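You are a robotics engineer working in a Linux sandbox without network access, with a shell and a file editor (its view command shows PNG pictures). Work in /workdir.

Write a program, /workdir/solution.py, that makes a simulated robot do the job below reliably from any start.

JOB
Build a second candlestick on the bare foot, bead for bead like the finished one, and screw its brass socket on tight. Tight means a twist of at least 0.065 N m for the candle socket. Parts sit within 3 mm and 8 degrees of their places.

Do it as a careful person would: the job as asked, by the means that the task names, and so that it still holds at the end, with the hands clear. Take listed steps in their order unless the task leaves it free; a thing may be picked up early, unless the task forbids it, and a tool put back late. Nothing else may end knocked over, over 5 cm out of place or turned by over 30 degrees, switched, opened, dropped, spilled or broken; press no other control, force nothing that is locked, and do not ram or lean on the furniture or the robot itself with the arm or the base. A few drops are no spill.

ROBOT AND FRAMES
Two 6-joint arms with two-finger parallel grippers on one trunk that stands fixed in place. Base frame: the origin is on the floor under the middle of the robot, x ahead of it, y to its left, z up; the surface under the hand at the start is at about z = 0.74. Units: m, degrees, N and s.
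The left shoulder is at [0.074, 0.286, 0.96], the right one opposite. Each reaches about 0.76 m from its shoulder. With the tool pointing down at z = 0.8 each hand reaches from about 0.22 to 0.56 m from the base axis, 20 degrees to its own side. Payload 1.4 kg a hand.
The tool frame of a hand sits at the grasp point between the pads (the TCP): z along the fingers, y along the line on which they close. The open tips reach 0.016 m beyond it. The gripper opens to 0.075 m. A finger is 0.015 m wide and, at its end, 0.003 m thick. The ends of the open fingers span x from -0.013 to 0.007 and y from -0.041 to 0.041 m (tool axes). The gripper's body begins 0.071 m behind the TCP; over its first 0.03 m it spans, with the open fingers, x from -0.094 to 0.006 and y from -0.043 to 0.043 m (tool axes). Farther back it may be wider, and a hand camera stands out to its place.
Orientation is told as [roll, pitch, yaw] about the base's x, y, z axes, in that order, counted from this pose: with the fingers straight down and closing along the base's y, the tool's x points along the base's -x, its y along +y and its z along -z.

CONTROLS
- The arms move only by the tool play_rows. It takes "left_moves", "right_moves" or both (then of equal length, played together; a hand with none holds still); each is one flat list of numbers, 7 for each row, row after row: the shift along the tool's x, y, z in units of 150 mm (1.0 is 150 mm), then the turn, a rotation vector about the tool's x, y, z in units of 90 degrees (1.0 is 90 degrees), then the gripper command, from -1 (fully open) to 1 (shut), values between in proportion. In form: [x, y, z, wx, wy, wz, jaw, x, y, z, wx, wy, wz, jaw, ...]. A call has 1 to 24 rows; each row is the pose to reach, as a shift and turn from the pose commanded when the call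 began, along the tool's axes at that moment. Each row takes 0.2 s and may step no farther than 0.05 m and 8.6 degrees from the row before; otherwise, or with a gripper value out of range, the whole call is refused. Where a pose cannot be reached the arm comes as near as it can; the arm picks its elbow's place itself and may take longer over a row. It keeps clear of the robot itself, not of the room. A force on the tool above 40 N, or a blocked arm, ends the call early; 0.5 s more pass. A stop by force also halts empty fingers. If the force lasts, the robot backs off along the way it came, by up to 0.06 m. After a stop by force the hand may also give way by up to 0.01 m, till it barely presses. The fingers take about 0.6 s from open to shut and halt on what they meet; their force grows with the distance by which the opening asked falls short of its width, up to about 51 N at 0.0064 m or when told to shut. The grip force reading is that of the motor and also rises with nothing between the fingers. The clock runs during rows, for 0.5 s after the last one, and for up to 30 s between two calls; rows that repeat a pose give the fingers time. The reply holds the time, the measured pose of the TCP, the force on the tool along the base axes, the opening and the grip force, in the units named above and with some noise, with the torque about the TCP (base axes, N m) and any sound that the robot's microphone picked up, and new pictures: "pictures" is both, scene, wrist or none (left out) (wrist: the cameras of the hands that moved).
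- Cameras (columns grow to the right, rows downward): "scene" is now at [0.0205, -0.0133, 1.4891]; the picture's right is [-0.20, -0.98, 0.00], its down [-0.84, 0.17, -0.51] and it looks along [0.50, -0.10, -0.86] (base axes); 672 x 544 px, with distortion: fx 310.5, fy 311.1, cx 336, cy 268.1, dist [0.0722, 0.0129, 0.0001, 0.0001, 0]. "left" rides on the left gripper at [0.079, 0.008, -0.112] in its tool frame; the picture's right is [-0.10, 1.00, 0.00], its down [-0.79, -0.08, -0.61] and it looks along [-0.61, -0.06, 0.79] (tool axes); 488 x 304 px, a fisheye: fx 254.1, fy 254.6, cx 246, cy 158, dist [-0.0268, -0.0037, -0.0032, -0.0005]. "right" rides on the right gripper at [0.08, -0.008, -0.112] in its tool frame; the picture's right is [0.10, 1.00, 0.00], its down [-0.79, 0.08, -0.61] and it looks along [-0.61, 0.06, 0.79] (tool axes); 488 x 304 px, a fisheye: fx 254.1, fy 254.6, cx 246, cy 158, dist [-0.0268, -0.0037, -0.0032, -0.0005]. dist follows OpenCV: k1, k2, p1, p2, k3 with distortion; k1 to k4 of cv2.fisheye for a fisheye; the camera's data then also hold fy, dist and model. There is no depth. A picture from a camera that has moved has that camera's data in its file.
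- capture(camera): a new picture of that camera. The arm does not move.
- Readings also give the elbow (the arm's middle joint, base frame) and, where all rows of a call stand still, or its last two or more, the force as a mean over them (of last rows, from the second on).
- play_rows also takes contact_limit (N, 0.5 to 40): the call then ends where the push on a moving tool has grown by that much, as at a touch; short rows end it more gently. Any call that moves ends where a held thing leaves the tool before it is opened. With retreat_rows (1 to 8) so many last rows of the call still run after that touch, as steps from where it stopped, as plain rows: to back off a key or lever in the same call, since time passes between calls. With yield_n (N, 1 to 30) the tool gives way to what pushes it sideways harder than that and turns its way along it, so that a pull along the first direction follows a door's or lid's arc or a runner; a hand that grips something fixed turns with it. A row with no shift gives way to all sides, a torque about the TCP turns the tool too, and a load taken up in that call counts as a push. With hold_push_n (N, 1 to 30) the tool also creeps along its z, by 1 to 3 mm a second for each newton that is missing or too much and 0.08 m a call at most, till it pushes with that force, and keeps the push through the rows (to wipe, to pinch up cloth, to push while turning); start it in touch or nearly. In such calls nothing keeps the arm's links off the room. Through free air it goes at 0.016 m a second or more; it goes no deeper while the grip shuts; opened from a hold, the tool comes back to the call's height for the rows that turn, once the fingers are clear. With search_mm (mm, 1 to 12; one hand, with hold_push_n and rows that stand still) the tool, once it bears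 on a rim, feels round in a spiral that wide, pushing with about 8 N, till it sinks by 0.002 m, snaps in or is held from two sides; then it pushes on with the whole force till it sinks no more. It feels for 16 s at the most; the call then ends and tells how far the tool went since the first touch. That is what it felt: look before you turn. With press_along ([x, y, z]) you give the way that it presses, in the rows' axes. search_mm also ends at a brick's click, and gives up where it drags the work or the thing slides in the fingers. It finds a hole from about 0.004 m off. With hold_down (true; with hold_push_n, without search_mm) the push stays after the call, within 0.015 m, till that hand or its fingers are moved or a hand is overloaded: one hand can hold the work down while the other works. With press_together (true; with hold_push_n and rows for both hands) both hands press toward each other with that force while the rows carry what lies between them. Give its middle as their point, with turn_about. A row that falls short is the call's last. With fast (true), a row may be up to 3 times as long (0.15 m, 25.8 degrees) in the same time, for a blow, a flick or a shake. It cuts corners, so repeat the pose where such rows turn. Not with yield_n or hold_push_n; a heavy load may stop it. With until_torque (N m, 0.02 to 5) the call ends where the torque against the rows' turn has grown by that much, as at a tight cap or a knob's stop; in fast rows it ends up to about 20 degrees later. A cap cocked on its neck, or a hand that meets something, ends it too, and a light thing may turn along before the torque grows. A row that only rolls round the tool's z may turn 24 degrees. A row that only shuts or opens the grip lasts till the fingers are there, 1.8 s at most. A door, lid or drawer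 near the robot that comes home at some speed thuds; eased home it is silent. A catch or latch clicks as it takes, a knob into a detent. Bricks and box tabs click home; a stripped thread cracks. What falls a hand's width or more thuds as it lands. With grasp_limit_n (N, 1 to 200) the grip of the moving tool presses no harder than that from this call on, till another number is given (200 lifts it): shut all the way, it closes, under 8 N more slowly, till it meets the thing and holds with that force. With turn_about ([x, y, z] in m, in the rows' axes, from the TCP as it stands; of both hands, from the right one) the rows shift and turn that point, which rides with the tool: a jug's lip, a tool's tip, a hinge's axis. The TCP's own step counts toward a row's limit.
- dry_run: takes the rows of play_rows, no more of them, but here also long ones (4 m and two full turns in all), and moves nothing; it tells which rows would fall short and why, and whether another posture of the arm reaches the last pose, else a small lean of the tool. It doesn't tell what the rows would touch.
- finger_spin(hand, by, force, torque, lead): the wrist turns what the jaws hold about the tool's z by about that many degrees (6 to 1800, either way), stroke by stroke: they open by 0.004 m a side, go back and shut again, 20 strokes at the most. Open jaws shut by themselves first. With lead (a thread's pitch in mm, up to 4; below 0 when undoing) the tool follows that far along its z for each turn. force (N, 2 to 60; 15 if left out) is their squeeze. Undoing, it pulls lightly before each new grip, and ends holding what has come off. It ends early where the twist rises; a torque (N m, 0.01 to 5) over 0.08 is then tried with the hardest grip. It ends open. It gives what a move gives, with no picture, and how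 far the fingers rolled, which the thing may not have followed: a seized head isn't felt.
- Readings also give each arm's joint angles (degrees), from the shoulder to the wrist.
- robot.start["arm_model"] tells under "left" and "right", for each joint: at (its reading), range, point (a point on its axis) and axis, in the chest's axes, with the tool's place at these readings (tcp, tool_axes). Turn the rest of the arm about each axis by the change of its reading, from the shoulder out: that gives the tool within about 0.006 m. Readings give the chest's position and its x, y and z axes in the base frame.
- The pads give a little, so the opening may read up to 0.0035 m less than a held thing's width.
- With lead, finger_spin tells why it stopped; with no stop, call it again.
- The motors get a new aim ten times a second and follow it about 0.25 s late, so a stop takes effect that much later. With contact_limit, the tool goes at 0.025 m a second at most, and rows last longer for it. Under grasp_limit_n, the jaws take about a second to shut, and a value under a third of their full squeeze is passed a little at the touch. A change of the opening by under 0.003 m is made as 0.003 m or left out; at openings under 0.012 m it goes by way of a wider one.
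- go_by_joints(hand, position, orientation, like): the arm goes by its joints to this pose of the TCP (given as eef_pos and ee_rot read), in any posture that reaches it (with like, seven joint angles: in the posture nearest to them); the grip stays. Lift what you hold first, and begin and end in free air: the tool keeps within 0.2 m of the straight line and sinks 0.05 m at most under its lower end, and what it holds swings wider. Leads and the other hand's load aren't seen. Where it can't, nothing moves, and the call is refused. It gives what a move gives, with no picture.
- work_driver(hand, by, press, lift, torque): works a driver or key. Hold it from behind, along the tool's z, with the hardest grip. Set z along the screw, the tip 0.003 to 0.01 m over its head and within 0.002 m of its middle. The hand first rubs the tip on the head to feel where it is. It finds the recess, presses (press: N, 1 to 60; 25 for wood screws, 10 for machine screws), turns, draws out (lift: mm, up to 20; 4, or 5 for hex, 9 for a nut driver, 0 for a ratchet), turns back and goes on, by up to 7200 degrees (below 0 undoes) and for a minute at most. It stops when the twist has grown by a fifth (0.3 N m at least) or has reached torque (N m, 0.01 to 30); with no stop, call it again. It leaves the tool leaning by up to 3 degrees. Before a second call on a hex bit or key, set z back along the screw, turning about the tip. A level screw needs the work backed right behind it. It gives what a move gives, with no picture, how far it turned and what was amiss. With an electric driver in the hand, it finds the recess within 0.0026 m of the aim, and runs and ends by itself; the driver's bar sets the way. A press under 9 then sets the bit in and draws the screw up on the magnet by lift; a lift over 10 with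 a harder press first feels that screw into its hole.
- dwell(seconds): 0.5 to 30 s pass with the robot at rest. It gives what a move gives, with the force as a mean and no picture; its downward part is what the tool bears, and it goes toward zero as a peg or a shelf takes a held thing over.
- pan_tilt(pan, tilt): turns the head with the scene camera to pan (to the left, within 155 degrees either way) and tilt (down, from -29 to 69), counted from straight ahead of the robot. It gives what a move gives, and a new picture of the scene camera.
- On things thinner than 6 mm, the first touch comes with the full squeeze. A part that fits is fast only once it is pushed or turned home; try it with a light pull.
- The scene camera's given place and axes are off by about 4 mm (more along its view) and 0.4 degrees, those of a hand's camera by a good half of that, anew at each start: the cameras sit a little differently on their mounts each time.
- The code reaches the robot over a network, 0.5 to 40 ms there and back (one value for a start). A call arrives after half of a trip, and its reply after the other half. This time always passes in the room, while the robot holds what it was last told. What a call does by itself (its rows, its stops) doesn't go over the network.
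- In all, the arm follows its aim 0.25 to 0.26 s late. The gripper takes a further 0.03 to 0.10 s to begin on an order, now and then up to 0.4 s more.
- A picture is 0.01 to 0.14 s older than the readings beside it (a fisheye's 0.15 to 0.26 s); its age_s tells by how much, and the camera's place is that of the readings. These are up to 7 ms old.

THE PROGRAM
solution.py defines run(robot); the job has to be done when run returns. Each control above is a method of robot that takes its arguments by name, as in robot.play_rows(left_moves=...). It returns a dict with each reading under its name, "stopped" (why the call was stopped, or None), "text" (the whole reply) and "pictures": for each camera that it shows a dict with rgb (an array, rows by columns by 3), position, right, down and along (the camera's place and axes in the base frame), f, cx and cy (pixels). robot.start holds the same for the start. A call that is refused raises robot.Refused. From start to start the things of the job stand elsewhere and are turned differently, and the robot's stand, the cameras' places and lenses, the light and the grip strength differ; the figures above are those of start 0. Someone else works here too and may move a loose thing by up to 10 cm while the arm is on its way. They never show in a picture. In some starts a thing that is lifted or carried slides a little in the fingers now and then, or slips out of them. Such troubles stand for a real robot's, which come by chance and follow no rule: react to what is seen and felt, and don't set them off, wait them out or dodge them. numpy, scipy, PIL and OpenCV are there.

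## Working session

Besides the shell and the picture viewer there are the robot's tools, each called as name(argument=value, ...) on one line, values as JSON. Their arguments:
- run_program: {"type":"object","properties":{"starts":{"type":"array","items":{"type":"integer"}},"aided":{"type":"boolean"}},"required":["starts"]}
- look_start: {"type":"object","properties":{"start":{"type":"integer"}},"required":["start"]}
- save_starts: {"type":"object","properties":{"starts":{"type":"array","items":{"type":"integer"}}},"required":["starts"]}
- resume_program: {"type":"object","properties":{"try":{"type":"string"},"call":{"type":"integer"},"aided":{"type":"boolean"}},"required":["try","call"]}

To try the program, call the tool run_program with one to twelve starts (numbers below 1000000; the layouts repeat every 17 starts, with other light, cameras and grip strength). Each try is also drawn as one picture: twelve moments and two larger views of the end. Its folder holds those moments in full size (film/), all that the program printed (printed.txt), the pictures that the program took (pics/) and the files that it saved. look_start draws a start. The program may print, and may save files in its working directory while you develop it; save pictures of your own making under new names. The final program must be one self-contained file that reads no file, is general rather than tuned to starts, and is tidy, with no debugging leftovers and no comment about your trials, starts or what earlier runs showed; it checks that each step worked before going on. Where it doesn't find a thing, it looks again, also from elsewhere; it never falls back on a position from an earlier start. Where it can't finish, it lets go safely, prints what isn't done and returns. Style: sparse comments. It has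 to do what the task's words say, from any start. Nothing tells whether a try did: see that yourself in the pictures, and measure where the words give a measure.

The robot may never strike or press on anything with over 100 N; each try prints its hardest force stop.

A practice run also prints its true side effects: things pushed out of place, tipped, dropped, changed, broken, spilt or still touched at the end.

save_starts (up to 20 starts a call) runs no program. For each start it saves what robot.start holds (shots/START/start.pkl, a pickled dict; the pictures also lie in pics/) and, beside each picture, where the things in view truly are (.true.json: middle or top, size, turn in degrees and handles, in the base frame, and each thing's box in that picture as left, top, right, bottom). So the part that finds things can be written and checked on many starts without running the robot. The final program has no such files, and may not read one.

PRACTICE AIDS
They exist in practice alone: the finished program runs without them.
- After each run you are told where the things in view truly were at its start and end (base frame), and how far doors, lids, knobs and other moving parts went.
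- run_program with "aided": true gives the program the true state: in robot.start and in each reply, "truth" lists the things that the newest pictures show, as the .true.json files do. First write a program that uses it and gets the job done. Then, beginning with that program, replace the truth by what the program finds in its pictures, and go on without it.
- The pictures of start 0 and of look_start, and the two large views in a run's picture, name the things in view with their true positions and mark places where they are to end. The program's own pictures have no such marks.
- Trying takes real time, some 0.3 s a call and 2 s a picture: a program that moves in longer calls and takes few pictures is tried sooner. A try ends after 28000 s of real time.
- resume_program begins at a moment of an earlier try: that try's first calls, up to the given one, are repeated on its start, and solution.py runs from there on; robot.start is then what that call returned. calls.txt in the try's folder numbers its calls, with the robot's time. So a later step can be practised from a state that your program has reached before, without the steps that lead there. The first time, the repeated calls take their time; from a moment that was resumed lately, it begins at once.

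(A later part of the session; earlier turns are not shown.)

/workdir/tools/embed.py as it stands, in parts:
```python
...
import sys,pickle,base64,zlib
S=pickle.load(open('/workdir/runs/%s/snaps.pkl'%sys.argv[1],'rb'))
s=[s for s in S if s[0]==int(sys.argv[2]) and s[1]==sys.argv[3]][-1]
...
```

run_program(starts=[1012,1013,1014,1015,1016,1017,1018,1019,1020,1021,1022,1023])

```text
start 1012: the program ran to its end; ended at 1302 s after 551 calls; force stops 0; side effects: none; picture: runs/042_start1012/film.png
truly, at the start (base frame, m): candlestick foot middle [0.341, -0.056, 0.832], turned 161.0 degrees; blue round bead middle [0.444, -0.352, 0.754], turned 163.0 degrees; brass spacer bead middle [0.347, -0.156, 0.752], turned -103.0 degrees; red bicone bead middle [0.468, -0.01, 0.762], turned -102.0 degrees; white disc bead middle [0.389, 0.038, 0.756], turned -94.0 degrees; green barrel bead middle [0.478, -0.187, 0.764], turned 1.0 degrees; brass spacer bead middle [0.454, -0.133, 0.755], turned 117.0 degrees; orange round bead middle [0.56, -0.144, 0.761], turned -29.0 degrees; candle socket middle [0.568, 0.042, 0.769], turned -156.0 degrees; purple round bead middle [0.39, -0.258, 0.764], turned -94.0 degrees; blue project board middle [0.466, -0.051, 0.745], turned -94.0 degrees; black barrel bead middle [0.473, 0.048, 0.764], turned -94.0 degrees; finished candlestick middle [0.532, 0.134, 0.848], turned -94.0 degrees
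truly, at the end (base frame, m): candlestick foot middle [0.302, 0.134, 0.824], turned -153.0 degrees; blue round bead middle [0.303, 0.135, 0.776], turned -140.0 degrees; brass spacer bead middle [0.303, 0.134, 0.795], turned 7.0 degrees; red bicone bead middle [0.302, 0.134, 0.813], turned 9.0 degrees; white disc bead middle [0.302, 0.135, 0.831], turned -82.0 degrees; green barrel bead middle [0.303, 0.134, 0.851], turned 34.0 degrees; brass spacer bead middle [0.302, 0.134, 0.87], turned 152.0 degrees; orange round bead middle [0.303, 0.133, 0.887], turned 11.0 degrees; candle socket middle [0.302, 0.134, 0.917], turned -58.0 degrees; purple round bead middle [0.39, -0.258, 0.764], turned -94.0 degrees
The candlestick is built and its socket is tight.

start 1013: the program ran to its end; ended at 1353 s after 574 calls; force stops 0; side effects: none; picture: runs/042_start1013/film.png
truly, at the start (base frame, m): candlestick foot middle [0.503, -0.124, 0.834], turned 160.0 degrees; blue round bead middle [0.311, -0.156, 0.764], turned -149.0 degrees; brass spacer bead middle [0.363, 0.001, 0.755], turned -44.0 degrees; red bicone bead middle [0.293, -0.222, 0.752], turned -69.0 degrees; white disc bead middle [0.458, -0.019, 0.756], turned -65.0 degrees; green barrel bead middle [0.374, -0.149, 0.764], turned 177.0 degrees; brass spacer bead middle [0.489, -0.265, 0.755], turned -60.0 degrees; orange round bead middle [0.355, 0.165, 0.761], turned 101.0 degrees; candle socket middle [0.3, -0.039, 0.76], turned -59.0 degrees; black barrel bead middle [0.422, 0.054, 0.764], turned -92.0 degrees; purple round bead middle [0.352, -0.256, 0.764], turned -92.0 degrees; blue project board middle [0.418, -0.046, 0.745], turned -92.0 degrees; finished candlestick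 middle [0.476, 0.142, 0.848], turned -92.0 degrees
truly, at the end (base frame, m): candlestick foot middle [0.251, 0.22, 0.824], turned 178.0 degrees; blue round bead middle [0.25, 0.22, 0.776], turned -27.0 degrees; brass spacer bead middle [0.25, 0.221, 0.795], turned -48.0 degrees; red bicone bead middle [0.252, 0.22, 0.813], turned -78.0 degrees; white disc bead middle [0.251, 0.22, 0.831], turned 23.0 degrees; green barrel bead middle [0.25, 0.219, 0.851], turned 137.0 degrees; brass spacer bead middle [0.251, 0.22, 0.87], turned -86.0 degrees; orange round bead middle [0.251, 0.22, 0.887], turned 137.0 degrees; candle socket middle [0.251, 0.22, 0.917], turned 23.0 degrees; purple round bead middle [0.352, -0.256, 0.764], turned -92.0 degrees
Setback: a foot is not where it was seen.
The candlestick is built and its socket is tight.

start 1014: the program ran to its end; ended at 1333 s after 553 calls; force stops 0; side effects: none; picture: runs/042_start1014/film.png
truly, at the start (base frame, m): candlestick foot middle [0.432, -0.126, 0.834], turned -17.0 degrees; blue round bead middle [0.403, 0.134, 0.764], turned -28.0 degrees; brass spacer bead middle [0.3, 0.254, 0.755], turned 11.0 degrees; red bicone bead middle [0.416, 0.039, 0.762], turned 53.0 degrees; white disc bead middle [0.296, 0.197, 0.756], turned -93.0 degrees; green barrel bead middle [0.295, -0.067, 0.764], turned 109.0 degrees; brass spacer bead middle [0.302, -0.022, 0.755], turned 90.0 degrees; orange round bead middle [0.27, 0.057, 0.761], turned 35.0 degrees; candle socket middle [0.269, 0.141, 0.769], turned -4.0 degrees; finished candlestick middle [0.409, 0.22, 0.848], turned -93.0 degrees; black barrel bead middle [0.352, 0.133, 0.764], turned -93.0 degrees; purple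 round bead middle [0.274, -0.175, 0.764], turned -93.0 degrees; blue project board middle [0.346, 0.033, 0.745], turned -93.0 degrees
truly, at the end (base frame, m): candlestick foot middle [0.365, -0.15, 0.834], turned -9.0 degrees; blue round bead middle [0.365, -0.149, 0.786], turned 22.0 degrees; brass spacer bead middle [0.366, -0.15, 0.88], turned -109.0 degrees; red bicone bead middle [0.366, -0.15, 0.823], turned 35.0 degrees; white disc bead middle [0.366, -0.15, 0.841], turned -147.0 degrees; green barrel bead middle [0.365, -0.15, 0.861], turned 131.0 degrees; brass spacer bead middle [0.365, -0.149, 0.805], turned 74.0 degrees; orange round bead middle [0.365, -0.15, 0.897], turned 26.0 degrees; candle socket middle [0.365, -0.15, 0.927], turned 91.0 degrees; finished candlestick middle [0.409, 0.22, 0.848], turned -93.0 degrees; purple round bead middle [0.274, -0.175, 0.764], turned -93.0 degrees; black barrel bead middle [0.352, 0.134, 0.764], turned -93.0 degrees
The candlestick is built and its socket is tight.

start 1015: the program ran to its end; ended at 1412 s after 593 calls; force stops 0; side effects: none; picture: runs/042_start1015/film.png
truly, at the start (base frame, m): candlestick foot middle [0.432, 0.265, 0.832], turned -82.0 degrees; blue round bead middle [0.423, -0.051, 0.764], turned -143.0 degrees; brass spacer bead middle [0.4, 0.005, 0.751], turned -170.0 degrees; red bicone bead middle [0.435, 0.144, 0.762], turned 42.0 degrees; white disc bead middle [0.472, 0.087, 0.756], turned 102.0 degrees; green barrel bead middle [0.633, 0.052, 0.751], turned -178.0 degrees; brass spacer bead middle [0.51, -0.038, 0.755], turned -13.0 degrees; orange round bead middle [0.615, -0.086, 0.761], turned 162.0 degrees; candle socket middle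 [0.576, -0.196, 0.769], turned 7.0 degrees; purple round bead middle [0.447, -0.217, 0.764], turned -92.0 degrees; blue project board middle [0.514, -0.007, 0.745], turned -92.0 degrees; black barrel bead middle [0.517, 0.093, 0.764], turned -92.0 degrees; finished candlestick middle [0.572, 0.182, 0.848], turned -92.0 degrees
truly, at the end (base frame, m): candlestick foot middle [0.347, 0.234, 0.824], turned -124.0 degrees; blue round bead middle [0.346, 0.234, 0.776], turned 138.0 degrees; brass spacer bead middle [0.347, 0.234, 0.795], turned -163.0 degrees; red bicone bead middle [0.347, 0.234, 0.813], turned 58.0 degrees; white disc bead middle [0.346, 0.234, 0.831], turned 92.0 degrees; green barrel bead middle [0.346, 0.234, 0.851], turned 124.0 degrees; brass spacer bead middle [0.346, 0.234, 0.87], turned 6.0 degrees; orange round bead middle [0.346, 0.234, 0.887], turned 177.0 degrees; candle socket middle [0.347, 0.234, 0.917], turned 137.0 degrees; purple round bead middle [0.447, -0.217, 0.764], turned -92.0 degrees
The candlestick is built and its socket is tight.

start 1016: the program ran to its end; ended at 1338 s after 547 calls; force stops 0; side effects: none; picture: runs/042_start1016/film.png
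truly, at the start (base frame, m): candlestick foot middle [0.394, 0.033, 0.834], turned -2.0 degrees; blue round bead middle [0.267, 0.125, 0.764], turned -78.0 degrees; brass spacer bead middle [0.256, 0.048, 0.75], turned -133.0 degrees; red bicone bead middle [0.477, -0.165, 0.762], turned -8.0 degrees; white disc bead middle [0.287, 0.242, 0.756], turned -87.0 degrees; green barrel bead middle [0.277, -0.206, 0.754], turned -174.0 degrees; brass spacer bead middle [0.277, -0.13, 0.752], turned -138.0 degrees; orange round bead middle [0.317, -0.073, 0.761], turned -101.0 degrees; candle socket middle [0.416, -0.192, 0.769], turned 21.0 degrees; black barrel bead middle [0.366, 0.124, 0.764], turned -85.0 degrees; finished candlestick middle [0.41, 0.218, 0.848], turned -85.0 degrees; blue project board middle [0.375, 0.025, 0.745], turned -85.0 degrees; purple round bead middle [0.333, -0.192, 0.764], turned -85.0 degrees
truly, at the end (base frame, m): candlestick foot middle [0.345, -0.36, 0.824], turned -63.0 degrees; blue round bead middle [0.346, -0.361, 0.776], turned 152.0 degrees; brass spacer bead middle [0.344, -0.361, 0.795], turned -145.0 degrees; red bicone bead middle [0.345, -0.361, 0.813], turned -52.0 degrees; white disc bead middle [0.345, -0.36, 0.831], turned -104.0 degrees; green barrel bead middle [0.344, -0.361, 0.851], turned 154.0 degrees; brass spacer bead middle [0.344, -0.361, 0.87], turned -67.0 degrees; orange round bead middle [0.344, -0.361, 0.887], turned -158.0 degrees; candle socket middle [0.345, -0.36, 0.917], turned 54.0 degrees; finished candlestick middle [0.41, 0.218, 0.848], turned -85.0 degrees; purple round bead middle [0.333, -0.192, 0.764], turned -85.0 degrees
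The candlestick is built and its socket is tight.

start 1017: the program ran to its end; ended at 1533 s after 650 calls; force stops 0; side effects: none; picture: runs/042_start1017/film.png
truly, at the start (base frame, m): candlestick foot middle [0.576, -0.045, 0.834], turned 79.0 degrees; blue round bead middle [0.277, -0.207, 0.757], turned 83.0 degrees; brass spacer bead middle [0.396, 0.109, 0.755], turned 121.0 degrees; red bicone bead middle [0.398, -0.04, 0.762], turned 155.0 degrees; white disc bead middle [0.381, -0.174, 0.756], turned 102.0 degrees; green barrel bead middle [0.475, -0.215, 0.764], turned 85.0 degrees; brass spacer bead middle [0.442, -0.152, 0.755], turned -85.0 degrees; orange round bead middle [0.577, -0.229, 0.761], turned 69.0 degrees; candle socket middle [0.508, -0.161, 0.769], turned -68.0 degrees; purple round bead middle [0.421, -0.284, 0.764], turned -88.0 degrees; finished candlestick middle [0.518, 0.122, 0.848], turned -88.0 degrees; black barrel bead middle [0.47, 0.03, 0.764], turned -88.0 degrees; blue project board middle [0.473, -0.07, 0.745], turned -88.0 degrees
truly, at the end (base frame, m): candlestick foot middle [0.315, 0.232, 0.824], turned 102.0 degrees; blue round bead middle [0.315, 0.232, 0.776], turned -127.0 degrees; brass spacer bead middle [0.315, 0.232, 0.795], turned 146.0 degrees; red bicone bead middle [0.315, 0.231, 0.813], turned -114.0 degrees; white disc bead middle [0.316, 0.232, 0.831], turned 156.0 degrees; green barrel bead middle [0.315, 0.233, 0.851], turned -133.0 degrees; brass spacer bead middle [0.315, 0.231, 0.87], turned -10.0 degrees; orange round bead middle [0.314, 0.233, 0.887], turned 137.0 degrees; candle socket middle [0.315, 0.232, 0.917], turned 62.0 degrees; purple round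 bead middle [0.421, -0.284, 0.764], turned -88.0 degrees
The candlestick is built and its socket is tight.

start 1018: the program ran to its end; ended at 1423 s after 600 calls; force stops 0; side effects: none; picture: runs/042_start1018/film.png
truly, at the start (base frame, m): candlestick foot middle [0.597, 0.08, 0.834], turned 90.0 degrees; blue round bead middle [0.36, 0.261, 0.754], turned -57.0 degrees; brass spacer bead middle [0.401, 0.137, 0.751], turned 135.0 degrees; red bicone bead middle [0.395, 0.026, 0.752], turned -148.0 degrees; white disc bead middle [0.427, 0.204, 0.756], turned -113.0 degrees; green barrel bead middle [0.608, -0.134, 0.764], turned -14.0 degrees; brass spacer bead middle [0.582, 0.159, 0.755], turned 60.0 degrees; orange round bead middle [0.461, 0.05, 0.761], turned 21.0 degrees; candle socket middle [0.517, -0.134, 0.769], turned -128.0 degrees; black barrel bead middle [0.515, 0.147, 0.764], turned -90.0 degrees; finished candlestick middle [0.567, 0.237, 0.848], turned -90.0 degrees; purple round bead middle [0.455, -0.165, 0.764], turned -90.0 degrees; blue project board middle [0.515, 0.047, 0.745], turned -90.0 degrees
truly, at the end (base frame, m): candlestick foot middle [0.364, -0.241, 0.824], turned 73.0 degrees; blue round bead middle [0.364, -0.241, 0.776], turned -135.0 degrees; brass spacer bead middle [0.364, -0.24, 0.795], turned 121.0 degrees; red bicone bead middle [0.364, -0.24, 0.813], turned -159.0 degrees; white disc bead middle [0.364, -0.24, 0.831], turned -172.0 degrees; green barrel bead middle [0.363, -0.24, 0.851], turned 43.0 degrees; brass spacer bead middle [0.364, -0.24, 0.87], turned -47.0 degrees; orange round bead middle [0.363, -0.24, 0.887], turned 82.0 degrees; candle socket middle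 [0.364, -0.241, 0.917], turned -74.0 degrees; purple round bead middle [0.455, -0.165, 0.764], turned -90.0 degrees
Setback: the spacer part is not where it was seen.
The candlestick is built and its socket is tight.

start 1019: the program ran to its end; ended at 1380 s after 576 calls; force stops 0; side effects: none; picture: runs/042_start1019/film.png
truly, at the start (base frame, m): candlestick foot middle [0.412, -0.091, 0.834], turned -89.0 degrees; blue round bead middle [0.469, -0.272, 0.764], turned 152.0 degrees; brass spacer bead middle [0.256, 0.126, 0.753], turned 50.0 degrees; red bicone bead middle [0.285, -0.214, 0.762], turned -89.0 degrees; white disc bead middle [0.462, 0.008, 0.756], turned 165.0 degrees; green barrel bead middle [0.451, -0.32, 0.764], turned -180.0 degrees; brass spacer bead middle [0.263, -0.262, 0.751], turned 99.0 degrees; orange round bead middle [0.373, -0.3, 0.761], turned 30.0 degrees; candle socket middle [0.404, -0.241, 0.769], turned 18.0 degrees; purple round bead middle [0.318, -0.306, 0.764], turned -89.0 degrees; finished candlestick middle [0.419, 0.099, 0.848], turned -89.0 degrees; black barrel bead middle [0.369, 0.008, 0.764], turned -89.0 degrees; blue project board middle [0.372, -0.092, 0.745], turned -89.0 degrees
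truly, at the end (base frame, m): candlestick foot middle [0.329, -0.106, 0.834], turned -87.0 degrees; blue round bead middle [0.329, -0.106, 0.786], turned 160.0 degrees; brass spacer bead middle [0.329, -0.106, 0.805], turned -61.0 degrees; red bicone bead middle [0.329, -0.107, 0.823], turned -68.0 degrees; white disc bead middle [0.328, -0.106, 0.841], turned 171.0 degrees; green barrel bead middle [0.329, -0.106, 0.861], turned -144.0 degrees; brass spacer bead middle [0.328, -0.106, 0.88], turned 86.0 degrees; orange round bead middle [0.328, -0.106, 0.897], turned 112.0 degrees; candle socket middle [0.329, -0.106, 0.927], turned 110.0 degrees; purple round bead middle [0.318, -0.306, 0.764], turned -89.0 degrees
Setback: the right arm was stopped: stopped in row 12 (right hand): the held thing left the tool.
Setback: the right arm was stopped: stopped in row 16 (right hand): the held thing left the tool.
Setback: the spacer part is not on the rod.
Setback: the right arm was stopped: out of reach.
Setback: the right arm was stopped: stopped in row 8 (right hand): the held thing left the tool.
The candlestick is built and its socket is tight.

start 1020: the program ran to its end; ended at 1289 s after 539 calls; force stops 0; side effects: none; picture: runs/042_start1020/film.png
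truly, at the start (base frame, m): candlestick foot middle [0.493, -0.074, 0.834], turned -90.0 degrees; blue round bead middle [0.482, -0.306, 0.764], turned -47.0 degrees; brass spacer bead middle [0.407, -0.034, 0.755], turned 4.0 degrees; red bicone bead middle [0.258, -0.185, 0.752], turned -60.0 degrees; white disc bead middle [0.364, 0.111, 0.756], turned -81.0 degrees; green barrel bead middle [0.299, -0.063, 0.754], turned -167.0 degrees; brass spacer bead middle [0.345, 0.057, 0.755], turned -96.0 degrees; orange round bead middle [0.346, -0.114, 0.761], turned 62.0 degrees; candle socket middle [0.533, -0.222, 0.761], turned 115.0 degrees; finished candlestick middle [0.477, 0.092, 0.848], turned -92.0 degrees; blue project board middle [0.418, -0.096, 0.745], turned -92.0 degrees; purple round bead middle [0.35, -0.305, 0.764], turned -92.0 degrees; black barrel bead middle [0.422, 0.004, 0.764], turned -92.0 degrees
truly, at the end (base frame, m): candlestick foot middle [0.249, 0.111, 0.824], turned -59.0 degrees; blue round bead middle [0.249, 0.112, 0.776], turned 13.0 degrees; brass spacer bead middle [0.249, 0.111, 0.87], turned 64.0 degrees; red bicone bead middle [0.249, 0.111, 0.813], turned -61.0 degrees; white disc bead middle [0.249, 0.111, 0.831], turned -52.0 degrees; green barrel bead middle [0.249, 0.112, 0.851], turned 146.0 degrees; brass spacer bead middle [0.249, 0.112, 0.795], turned -97.0 degrees; orange round bead middle [0.249, 0.111, 0.887], turned 163.0 degrees; candle socket middle [0.249, 0.111, 0.917], turned 173.0 degrees; purple round bead middle [0.349, -0.305, 0.764], turned -92.0 degrees
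The candlestick is built and its socket is tight.

start 1021: the program ran to its end; ended at 1286 s after 531 calls; force stops 0; side effects: none; picture: runs/042_start1021/film.png
truly, at the start (base frame, m): candlestick foot middle [0.313, -0.026, 0.834], turned 1.0 degrees; blue round bead middle [0.253, 0.164, 0.757], turned 36.0 degrees; brass spacer bead middle [0.45, 0.069, 0.755], turned -16.0 degrees; red bicone bead middle [0.417, -0.187, 0.762], turned -47.0 degrees; white disc bead middle [0.362, 0.063, 0.756], turned -144.0 degrees; green barrel bead middle [0.423, -0.037, 0.764], turned 72.0 degrees; brass spacer bead middle [0.311, 0.301, 0.751], turned 162.0 degrees; orange round bead middle [0.297, -0.143, 0.751], turned -169.0 degrees; candle socket middle [0.483, -0.105, 0.769], turned -60.0 degrees; finished candlestick middle [0.467, 0.237, 0.848], turned -90.0 degrees; purple round bead middle [0.355, -0.165, 0.764], turned -90.0 degrees; black barrel bead middle [0.415, 0.147, 0.764], turned -90.0 degrees; blue project board middle [0.415, 0.047, 0.745], turned -90.0 degrees
truly, at the end (base frame, m): candlestick foot middle [0.319, -0.326, 0.824], turned -63.0 degrees; blue round bead middle [0.32, -0.327, 0.776], turned -15.0 degrees; brass spacer bead middle [0.319, -0.327, 0.87], turned -79.0 degrees; red bicone bead middle [0.319, -0.326, 0.813], turned -73.0 degrees; white disc bead middle [0.319, -0.326, 0.831], turned -153.0 degrees; green barrel bead middle [0.319, -0.327, 0.851], turned 16.0 degrees; brass spacer bead middle [0.32, -0.326, 0.795], turned -80.0 degrees; orange round bead middle [0.319, -0.327, 0.887], turned 175.0 degrees; candle socket middle [0.319, -0.326, 0.917], turned -20.0 degrees; finished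 candlestick middle [0.467, 0.237, 0.848], turned -90.0 degrees; purple round bead middle [0.355, -0.165, 0.764], turned -90.0 degrees
The candlestick is built and its socket is tight.

start 1022: the program ran to its end; ended at 1383 s after 569 calls; force stops 0; side effects: none; picture: runs/042_start1022/film.png
truly, at the start (base frame, m): candlestick foot middle [0.589, 0.094, 0.834], turned -16.0 degrees; blue round bead middle [0.403, 0.119, 0.764], turned -103.0 degrees; brass spacer bead middle [0.396, 0.27, 0.755], turned 162.0 degrees; red bicone bead middle [0.499, -0.002, 0.762], turned 14.0 degrees; white disc bead middle [0.633, -0.002, 0.746], turned -108.0 degrees; green barrel bead middle [0.541, -0.24, 0.754], turned 163.0 degrees; brass spacer bead middle [0.398, 0.039, 0.755], turned 113.0 degrees; orange round bead middle [0.458, 0.274, 0.761], turned 119.0 degrees; candle socket middle [0.419, -0.077, 0.769], turned -94.0 degrees; purple round bead middle [0.447, -0.16, 0.764], turned -88.0 degrees; finished candlestick middle [0.548, 0.245, 0.848], turned -88.0 degrees; black barrel bead middle [0.498, 0.154, 0.764], turned -88.0 degrees; blue project board middle [0.501, 0.054, 0.745], turned -88.0 degrees
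truly, at the end (base frame, m): candlestick foot middle [0.366, -0.249, 0.824], turned -76.0 degrees; blue round bead middle [0.367, -0.249, 0.776], turned -166.0 degrees; brass spacer bead middle [0.366, -0.248, 0.795], turned 59.0 degrees; red bicone bead middle [0.366, -0.249, 0.813], turned -30.0 degrees; white disc bead middle [0.366, -0.249, 0.831], turned -133.0 degrees; green barrel bead middle [0.365, -0.249, 0.851], turned 67.0 degrees; brass spacer bead middle [0.366, -0.249, 0.87], turned 127.0 degrees; orange round bead middle [0.366, -0.25, 0.887], turned -87.0 degrees; candle socket middle [0.366, -0.249, 0.917], turned -68.0 degrees
The candlestick is built and its socket is tight.

start 1023: the program ran to its end; ended at 1715 s after 689 calls; force stops 0; side effects: none; picture: runs/042_start1023/film.png
truly, at the start (base frame, m): candlestick foot middle [0.461, -0.05, 0.834], turned 165.0 degrees; blue round bead middle [0.233, -0.268, 0.757], turned -100.0 degrees; brass spacer bead middle [0.368, -0.059, 0.755], turned -177.0 degrees; red bicone bead middle [0.465, -0.197, 0.762], turned -150.0 degrees; white disc bead middle [0.255, 0.069, 0.754], turned -178.0 degrees; green barrel bead middle [0.483, -0.138, 0.754], turned 37.0 degrees; brass spacer bead middle [0.252, -0.175, 0.751], turned 41.0 degrees; orange round bead middle [0.228, 0.166, 0.753], turned 152.0 degrees; candle socket middle [0.291, -0.058, 0.769], turned -152.0 degrees; finished candlestick middle [0.417, 0.137, 0.848], turned -90.0 degrees; black barrel bead middle [0.365, 0.047, 0.764], turned -90.0 degrees; blue project board middle [0.365, -0.053, 0.745], turned -90.0 degrees; purple round bead middle [0.305, -0.265, 0.764], turned -90.0 degrees
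truly, at the end (base frame, m): candlestick foot middle [0.318, 0.283, 0.824], turned -138.0 degrees; blue round bead middle [0.319, 0.283, 0.776], turned -163.0 degrees; brass spacer bead middle [0.319, 0.283, 0.87], turned 152.0 degrees; red bicone bead middle [0.318, 0.283, 0.813], turned 70.0 degrees; white disc bead middle [0.318, 0.283, 0.831], turned -99.0 degrees; green barrel bead middle [0.318, 0.283, 0.851], turned 117.0 degrees; brass spacer bead middle [0.318, 0.282, 0.795], turned 88.0 degrees; orange round bead middle [0.319, 0.283, 0.887], turned 136.0 degrees; candle socket middle [0.318, 0.283, 0.917], turned -69.0 degrees; purple round bead middle [0.305, -0.265, 0.764], turned -90.0 degrees
The candlestick is built and its socket is tight.
```

```bash
cd /workdir; ls runs/042_start1012/film runs/042_start1012/pics | head -30; cat > tools/ends.py <<'E'
import sys,glob,os,cv2,numpy as np
tiles=[]
for d in sorted(glob.glob('/workdir/runs/'+sys.argv[1])):
    f=sorted(glob.glob(d+'/film/*.png'))[-1]; im=cv2.imread(f); h,w=im.shape[:2]
    im=cv2.resize(im[int(h*.24):int(h*.72),int(w*.1):int(w*.92)],(600,284),interpolation=cv2.INTER_CUBIC)
    cv2.putText(im,d.split('start')[-1],(5,20),0,.7,(0,255,255),2); tiles.append(im)
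tiles+=[tiles[0]*0]*(-len(tiles)%3)
cv2.imwrite(sys.argv[2],np.vstack([np.hstack(tiles[i:i+3]) for i in range(0,len(tiles),3)]))
E
python3 tools/ends.py '042*' scratch/ends042.png
```

```text
runs/042_start1012/film:
00_0s.png
01_52s.png
02_99s.png
03_150s.png
04_227s.png
05_350s.png
06_499s.png
07_635s.png
08_749s.png
09_858s.png
10_1061s.png
11_1302s.png

runs/042_start1012/pics:
000_left.json
000_left.png
000_right.json
000_right.png
000_scene.json
000_scene.png
006_scene.json
006_scene.png
008_left.json
008_left.png
011_left.json
011_left.png
014_left.json
014_left.png
016_left.json
```

View /workdir/scratch/ends042.png

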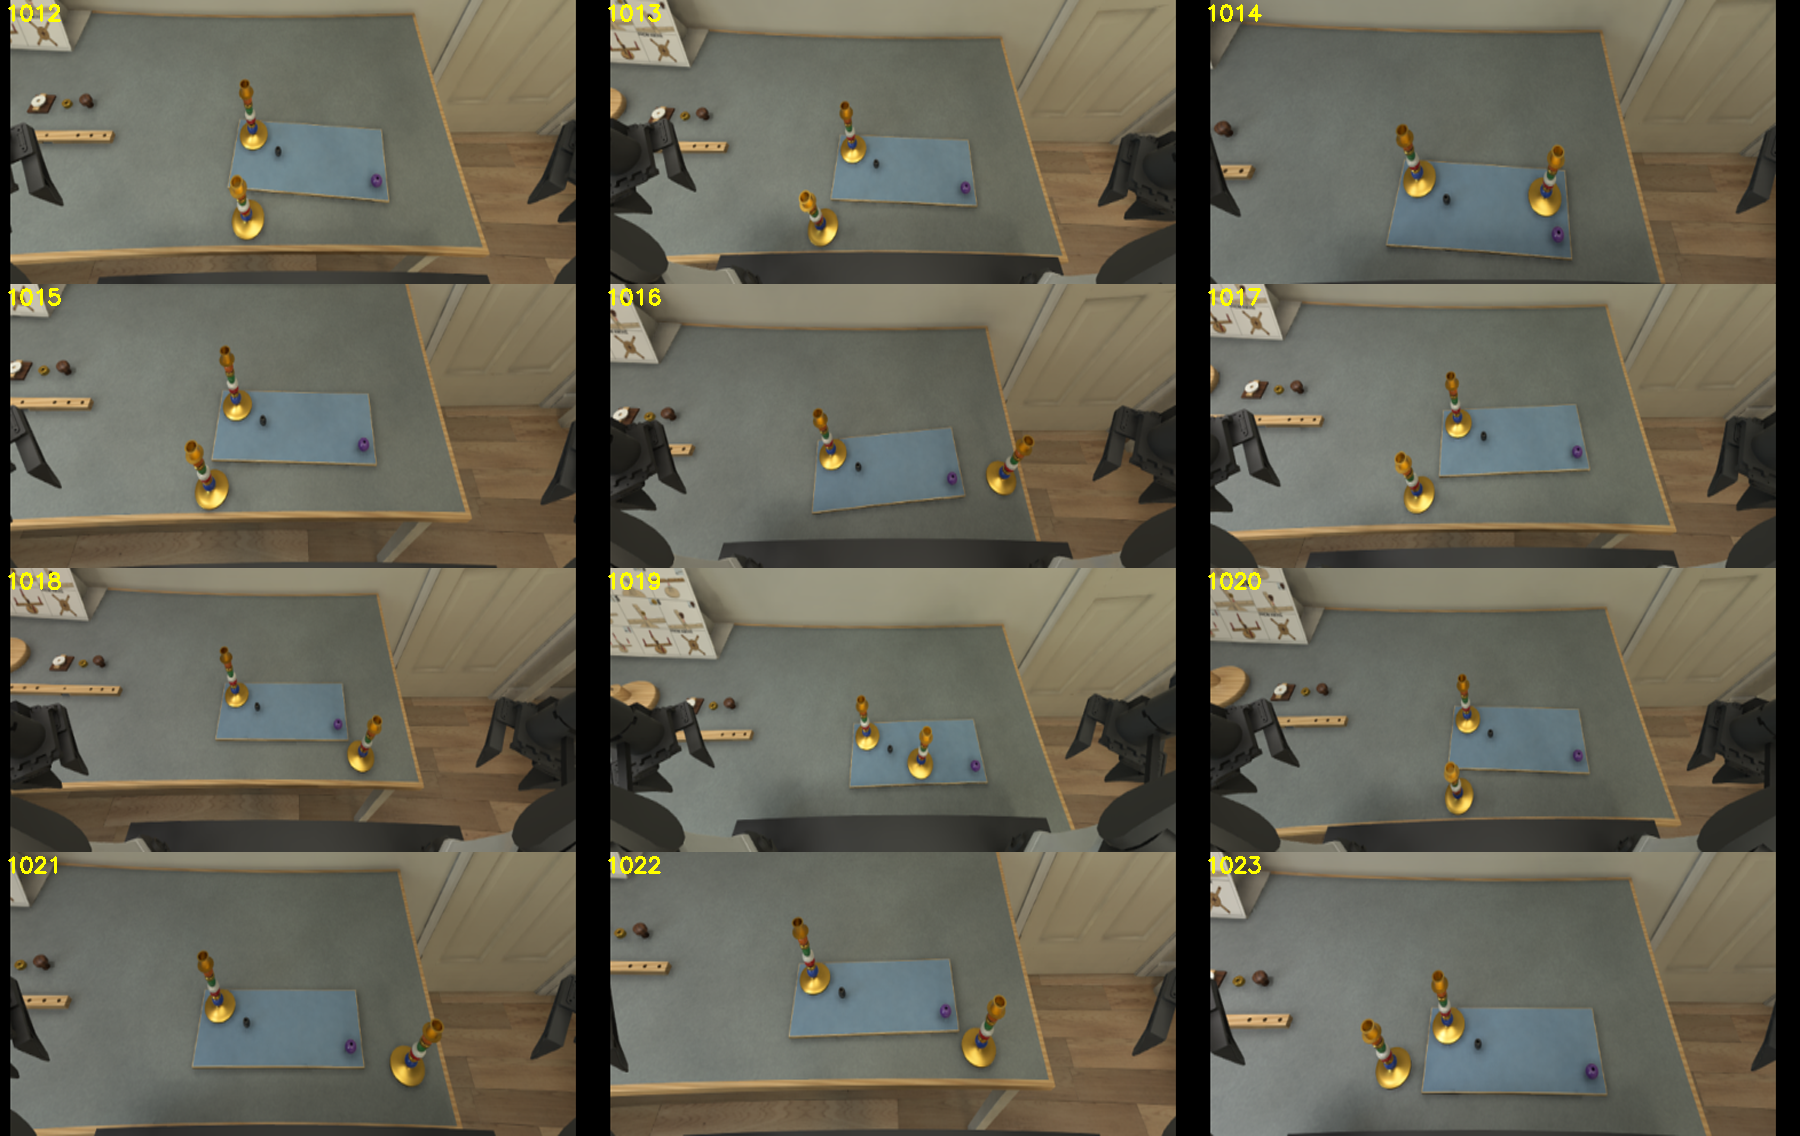

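run_program(starts=[1024,1025,1026,1027,1028])

```text
start 1024: the program ran to its end; ended at 1315 s after 538 calls; force stops 0; side effects: none; picture: runs/043_start1024/film.png
truly, at the start (base frame, m): candlestick foot middle [0.504, 0.039, 0.834], turned -90.0 degrees; blue round bead middle [0.518, -0.078, 0.764], turned 4.0 degrees; brass spacer bead middle [0.405, 0.139, 0.755], turned -90.0 degrees; red bicone bead middle [0.551, 0.125, 0.762], turned -78.0 degrees; white disc bead middle [0.353, 0.252, 0.753], turned -29.0 degrees; green barrel bead middle [0.386, -0.011, 0.764], turned 38.0 degrees; brass spacer bead middle [0.421, 0.205, 0.755], turned 85.0 degrees; orange round bead middle [0.346, 0.106, 0.751], turned 103.0 degrees; candle socket middle [0.523, -0.199, 0.769], turned -104.0 degrees; finished candlestick middle [0.517, 0.229, 0.848], turned -90.0 degrees; black barrel bead middle [0.465, 0.139, 0.764], turned -90.0 degrees; purple round bead middle [0.404, -0.173, 0.764], turned -90.0 degrees; blue project board middle [0.464, 0.039, 0.745], turned -90.0 degrees
truly, at the end (base frame, m): candlestick foot middle [0.307, -0.253, 0.824], turned -96.0 degrees; blue round bead middle [0.307, -0.254, 0.776], turned -102.0 degrees; brass spacer bead middle [0.307, -0.254, 0.795], turned -118.0 degrees; red bicone bead middle [0.308, -0.253, 0.813], turned -159.0 degrees; white disc bead middle [0.307, -0.253, 0.831], turned -111.0 degrees; green barrel bead middle [0.308, -0.253, 0.851], turned -5.0 degrees; brass spacer bead middle [0.307, -0.253, 0.87], turned 93.0 degrees; orange round bead middle [0.307, -0.253, 0.887], turned -64.0 degrees; candle socket middle [0.307, -0.253, 0.917], turned -70.0 degrees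; purple round bead middle [0.404, -0.173, 0.764], turned -90.0 degrees; finished candlestick middle [0.517, 0.229, 0.848], turned -90.0 degrees
The candlestick is built and its socket is tight.

start 1025: the program ran to its end; ended at 1367 s after 582 calls; force stops 0; side effects: none; picture: runs/043_start1025/film.png
truly, at the start (base frame, m): candlestick foot middle [0.563, -0.009, 0.834], turned -86.0 degrees; blue round bead middle [0.409, -0.131, 0.756], turned 141.0 degrees; brass spacer bead middle [0.445, 0.244, 0.751], turned 70.0 degrees; red bicone bead middle [0.612, 0.081, 0.762], turned -87.0 degrees; white disc bead middle [0.403, 0.138, 0.753], turned 85.0 degrees; green barrel bead middle [0.478, -0.018, 0.764], turned -140.0 degrees; brass spacer bead middle [0.554, 0.08, 0.755], turned -84.0 degrees; orange round bead middle [0.47, 0.191, 0.761], turned 69.0 degrees; candle socket middle [0.566, -0.256, 0.769], turned -93.0 degrees; finished candlestick middle [0.563, 0.182, 0.848], turned -86.0 degrees; black barrel bead middle [0.517, 0.089, 0.764], turned -86.0 degrees; purple round bead middle [0.476, -0.226, 0.764], turned -86.0 degrees; blue project board middle [0.523, -0.011, 0.745], turned -86.0 degrees
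truly, at the end (base frame, m): candlestick foot middle [0.349, -0.225, 0.824], turned -124.0 degrees; blue round bead middle [0.349, -0.225, 0.776], turned 117.0 degrees; brass spacer bead middle [0.349, -0.224, 0.795], turned -115.0 degrees; red bicone bead middle [0.35, -0.224, 0.813], turned -130.0 degrees; white disc bead middle [0.349, -0.224, 0.831], turned 68.0 degrees; green barrel bead middle [0.35, -0.225, 0.851], turned -69.0 degrees; brass spacer bead middle [0.35, -0.225, 0.87], turned -155.0 degrees; orange round bead middle [0.349, -0.225, 0.887], turned -2.0 degrees; candle socket middle [0.349, -0.225, 0.917], turned -128.0 degrees; purple round bead middle [0.476, -0.226, 0.764], turned -86.0 degrees
Setback: a foot is not where it was seen.
The candlestick is built and its socket is tight.

start 1026: the program ran to its end; ended at 1416 s after 574 calls; force stops 0; side effects: none; picture: runs/043_start1026/film.png
truly, at the start (base frame, m): candlestick foot middle [0.561, -0.064, 0.834], turned 95.0 degrees; blue round bead middle [0.413, -0.17, 0.764], turned -142.0 degrees; brass spacer bead middle [0.574, 0.015, 0.755], turned 172.0 degrees; red bicone bead middle [0.391, -0.11, 0.752], turned 171.0 degrees; white disc bead middle [0.441, 0.171, 0.754], turned -105.0 degrees; green barrel bead middle [0.475, -0.044, 0.764], turned 128.0 degrees; brass spacer bead middle [0.424, 0.028, 0.755], turned -6.0 degrees; orange round bead middle [0.58, -0.294, 0.761], turned 178.0 degrees; candle socket middle [0.527, -0.199, 0.769], turned 27.0 degrees; black barrel bead middle [0.507, 0.018, 0.764], turned -89.0 degrees; finished candlestick middle [0.557, 0.109, 0.848], turned -89.0 degrees; purple round bead middle [0.455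, -0.295, 0.764], turned -89.0 degrees; blue project board middle [0.51, -0.082, 0.745], turned -89.0 degrees
truly, at the end (base frame, m): candlestick foot middle [0.361, 0.318, 0.824], turned 115.0 degrees; blue round bead middle [0.362, 0.319, 0.776], turned -96.0 degrees; brass spacer bead middle [0.361, 0.318, 0.87], turned 169.0 degrees; red bicone bead middle [0.361, 0.318, 0.813], turned 152.0 degrees; white disc bead middle [0.361, 0.318, 0.831], turned 128.0 degrees; green barrel bead middle [0.361, 0.318, 0.851], turned 158.0 degrees; brass spacer bead middle [0.362, 0.318, 0.795], turned 3.0 degrees; orange round bead middle [0.361, 0.318, 0.887], turned -124.0 degrees; candle socket middle [0.361, 0.318, 0.917], turned 125.0 degrees; purple round bead middle [0.455, -0.295, 0.764], turned -89.0 degrees
The candlestick is built and its socket is tight.

start 1027: the program ran to its end; ended at 1320 s after 556 calls; force stops 0; side effects: none; picture: runs/043_start1027/film.png
truly, at the start (base frame, m): candlestick foot middle [0.427, 0.003, 0.834], turned -169.0 degrees; blue round bead middle [0.293, -0.223, 0.754], turned 106.0 degrees; brass spacer bead middle [0.299, 0.081, 0.755], turned -31.0 degrees; red bicone bead middle [0.423, -0.219, 0.762], turned 158.0 degrees; white disc bead middle [0.298, 0.231, 0.756], turned -157.0 degrees; green barrel bead middle [0.341, 0.156, 0.764], turned -174.0 degrees; brass spacer bead middle [0.295, -0.035, 0.751], turned -122.0 degrees; orange round bead middle [0.372, -0.115, 0.761], turned 176.0 degrees; candle socket middle [0.533, -0.139, 0.76], turned 109.0 degrees; finished candlestick middle [0.448, 0.192, 0.848], turned -87.0 degrees; purple round bead middle [0.36, -0.216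, 0.764], turned -87.0 degrees; black barrel bead middle [0.402, 0.099, 0.764], turned -87.0 degrees; blue project board middle [0.408, -0.001, 0.745], turned -87.0 degrees
truly, at the end (base frame, m): candlestick foot middle [0.299, -0.386, 0.824], turned 103.0 degrees; blue round bead middle [0.299, -0.387, 0.776], turned 76.0 degrees; brass spacer bead middle [0.299, -0.386, 0.87], turned -119.0 degrees; red bicone bead middle [0.299, -0.386, 0.813], turned 124.0 degrees; white disc bead middle [0.299, -0.387, 0.831], turned 155.0 degrees; green barrel bead middle [0.3, -0.386, 0.851], turned 96.0 degrees; brass spacer bead middle [0.299, -0.385, 0.795], turned -160.0 degrees; orange round bead middle [0.3, -0.386, 0.887], turned 113.0 degrees; candle socket middle [0.299, -0.386, 0.917], turned 128.0 degrees; purple round bead middle [0.36, -0.216, 0.764], turned -87.0 degrees; finished candlestick middle [0.448, 0.192, 0.848], turned -87.0 degrees
Setback: the red part is not where it was seen.
The candlestick is built and its socket is tight.

start 1028: the program ran to its end; ended at 1405 s after 593 calls; force stops 0; side effects: none; picture: runs/043_start1028/film.png
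truly, at the start (base frame, m): candlestick foot middle [0.545, 0.097, 0.831], turned 130.0 degrees; blue round bead middle [0.344, 0.101, 0.764], turned 108.0 degrees; brass spacer bead middle [0.416, -0.095, 0.755], turned 175.0 degrees; red bicone bead middle [0.419, 0.059, 0.762], turned 0.0 degrees; white disc bead middle [0.354, 0.017, 0.756], turned -126.0 degrees; green barrel bead middle [0.397, -0.158, 0.764], turned 6.0 degrees; brass spacer bead middle [0.469, -0.209, 0.752], turned -155.0 degrees; orange round bead middle [0.26, -0.101, 0.751], turned -11.0 degrees; candle socket middle [0.515, -0.036, 0.769], turned -58.0 degrees; purple round bead middle [0.355, -0.165, 0.764], turned -90.0 degrees; blue project board middle [0.415, 0.047, 0.745], turned -90.0 degrees; finished candlestick middle [0.467, 0.237, 0.848], turned -90.0 degrees; black barrel bead middle [0.415, 0.147, 0.764], turned -90.0 degrees
truly, at the end (base frame, m): candlestick foot middle [0.303, 0.365, 0.824], turned -143.0 degrees; blue round bead middle [0.304, 0.365, 0.776], turned 151.0 degrees; brass spacer bead middle [0.302, 0.366, 0.795], turned -102.0 degrees; red bicone bead middle [0.304, 0.365, 0.813], turned 42.0 degrees; white disc bead middle [0.303, 0.364, 0.831], turned -75.0 degrees; green barrel bead middle [0.303, 0.366, 0.851], turned 85.0 degrees; brass spacer bead middle [0.304, 0.365, 0.87], turned 39.0 degrees; orange round bead middle [0.304, 0.365, 0.887], turned 87.0 degrees; candle socket middle [0.303, 0.365, 0.917], turned 79.0 degrees; finished candlestick middle [0.467, 0.237, 0.848], turned -90.0 degrees; purple round bead middle [0.355, -0.165, 0.764], turned -90.0 degrees
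Setback: the right arm was stopped: stopped in row 9 (right hand): the held thing left the tool.
The candlestick is built and its socket is tight.
```

```bash
cd /workdir; python3 tools/ends.py '043*' scratch/ends043.png; md5sum solution.py runs/042_start1012/solution.py runs/043_start1028/solution.py; cat runs/04[23]_*/printed.txt | sed -E 's/row [0-9]+/row N/' | sort | uniq -c
```

```text
117b98d4b63b5c4565a60910ac451167  solution.py
117b98d4b63b5c4565a60910ac451167  runs/042_start1012/solution.py
117b98d4b63b5c4565a60910ac451167  runs/043_start1028/solution.py
      2 Setback: a foot is not where it was seen.
      1 Setback: the red part is not where it was seen.
      1 Setback: the right arm was stopped: out of reach.
      4 Setback: the right arm was stopped: stopped in row N (right hand): the held thing left the tool.
      1 Setback: the spacer part is not on the rod.
      1 Setback: the spacer part is not where it was seen.
     17 The candlestick is built and its socket is tight.
```

View /workdir/scratch/ends043.png

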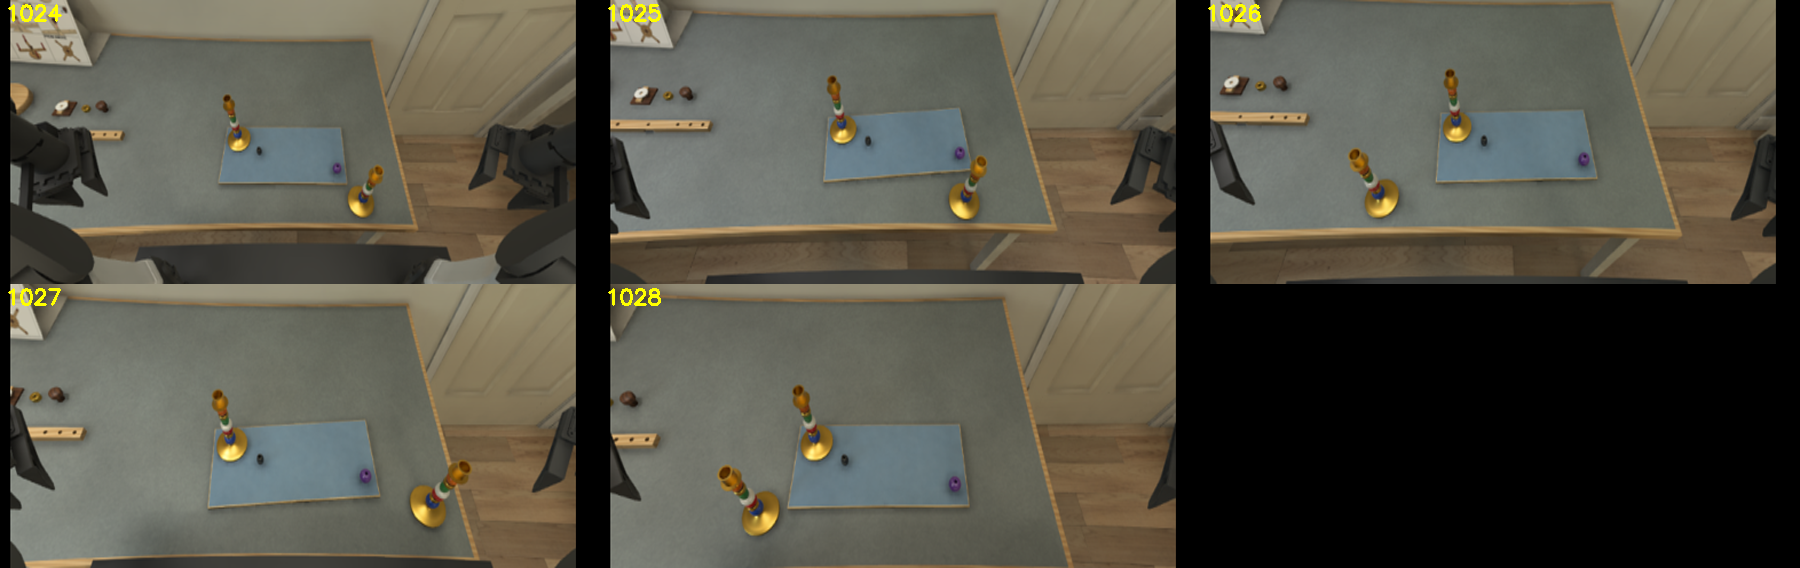

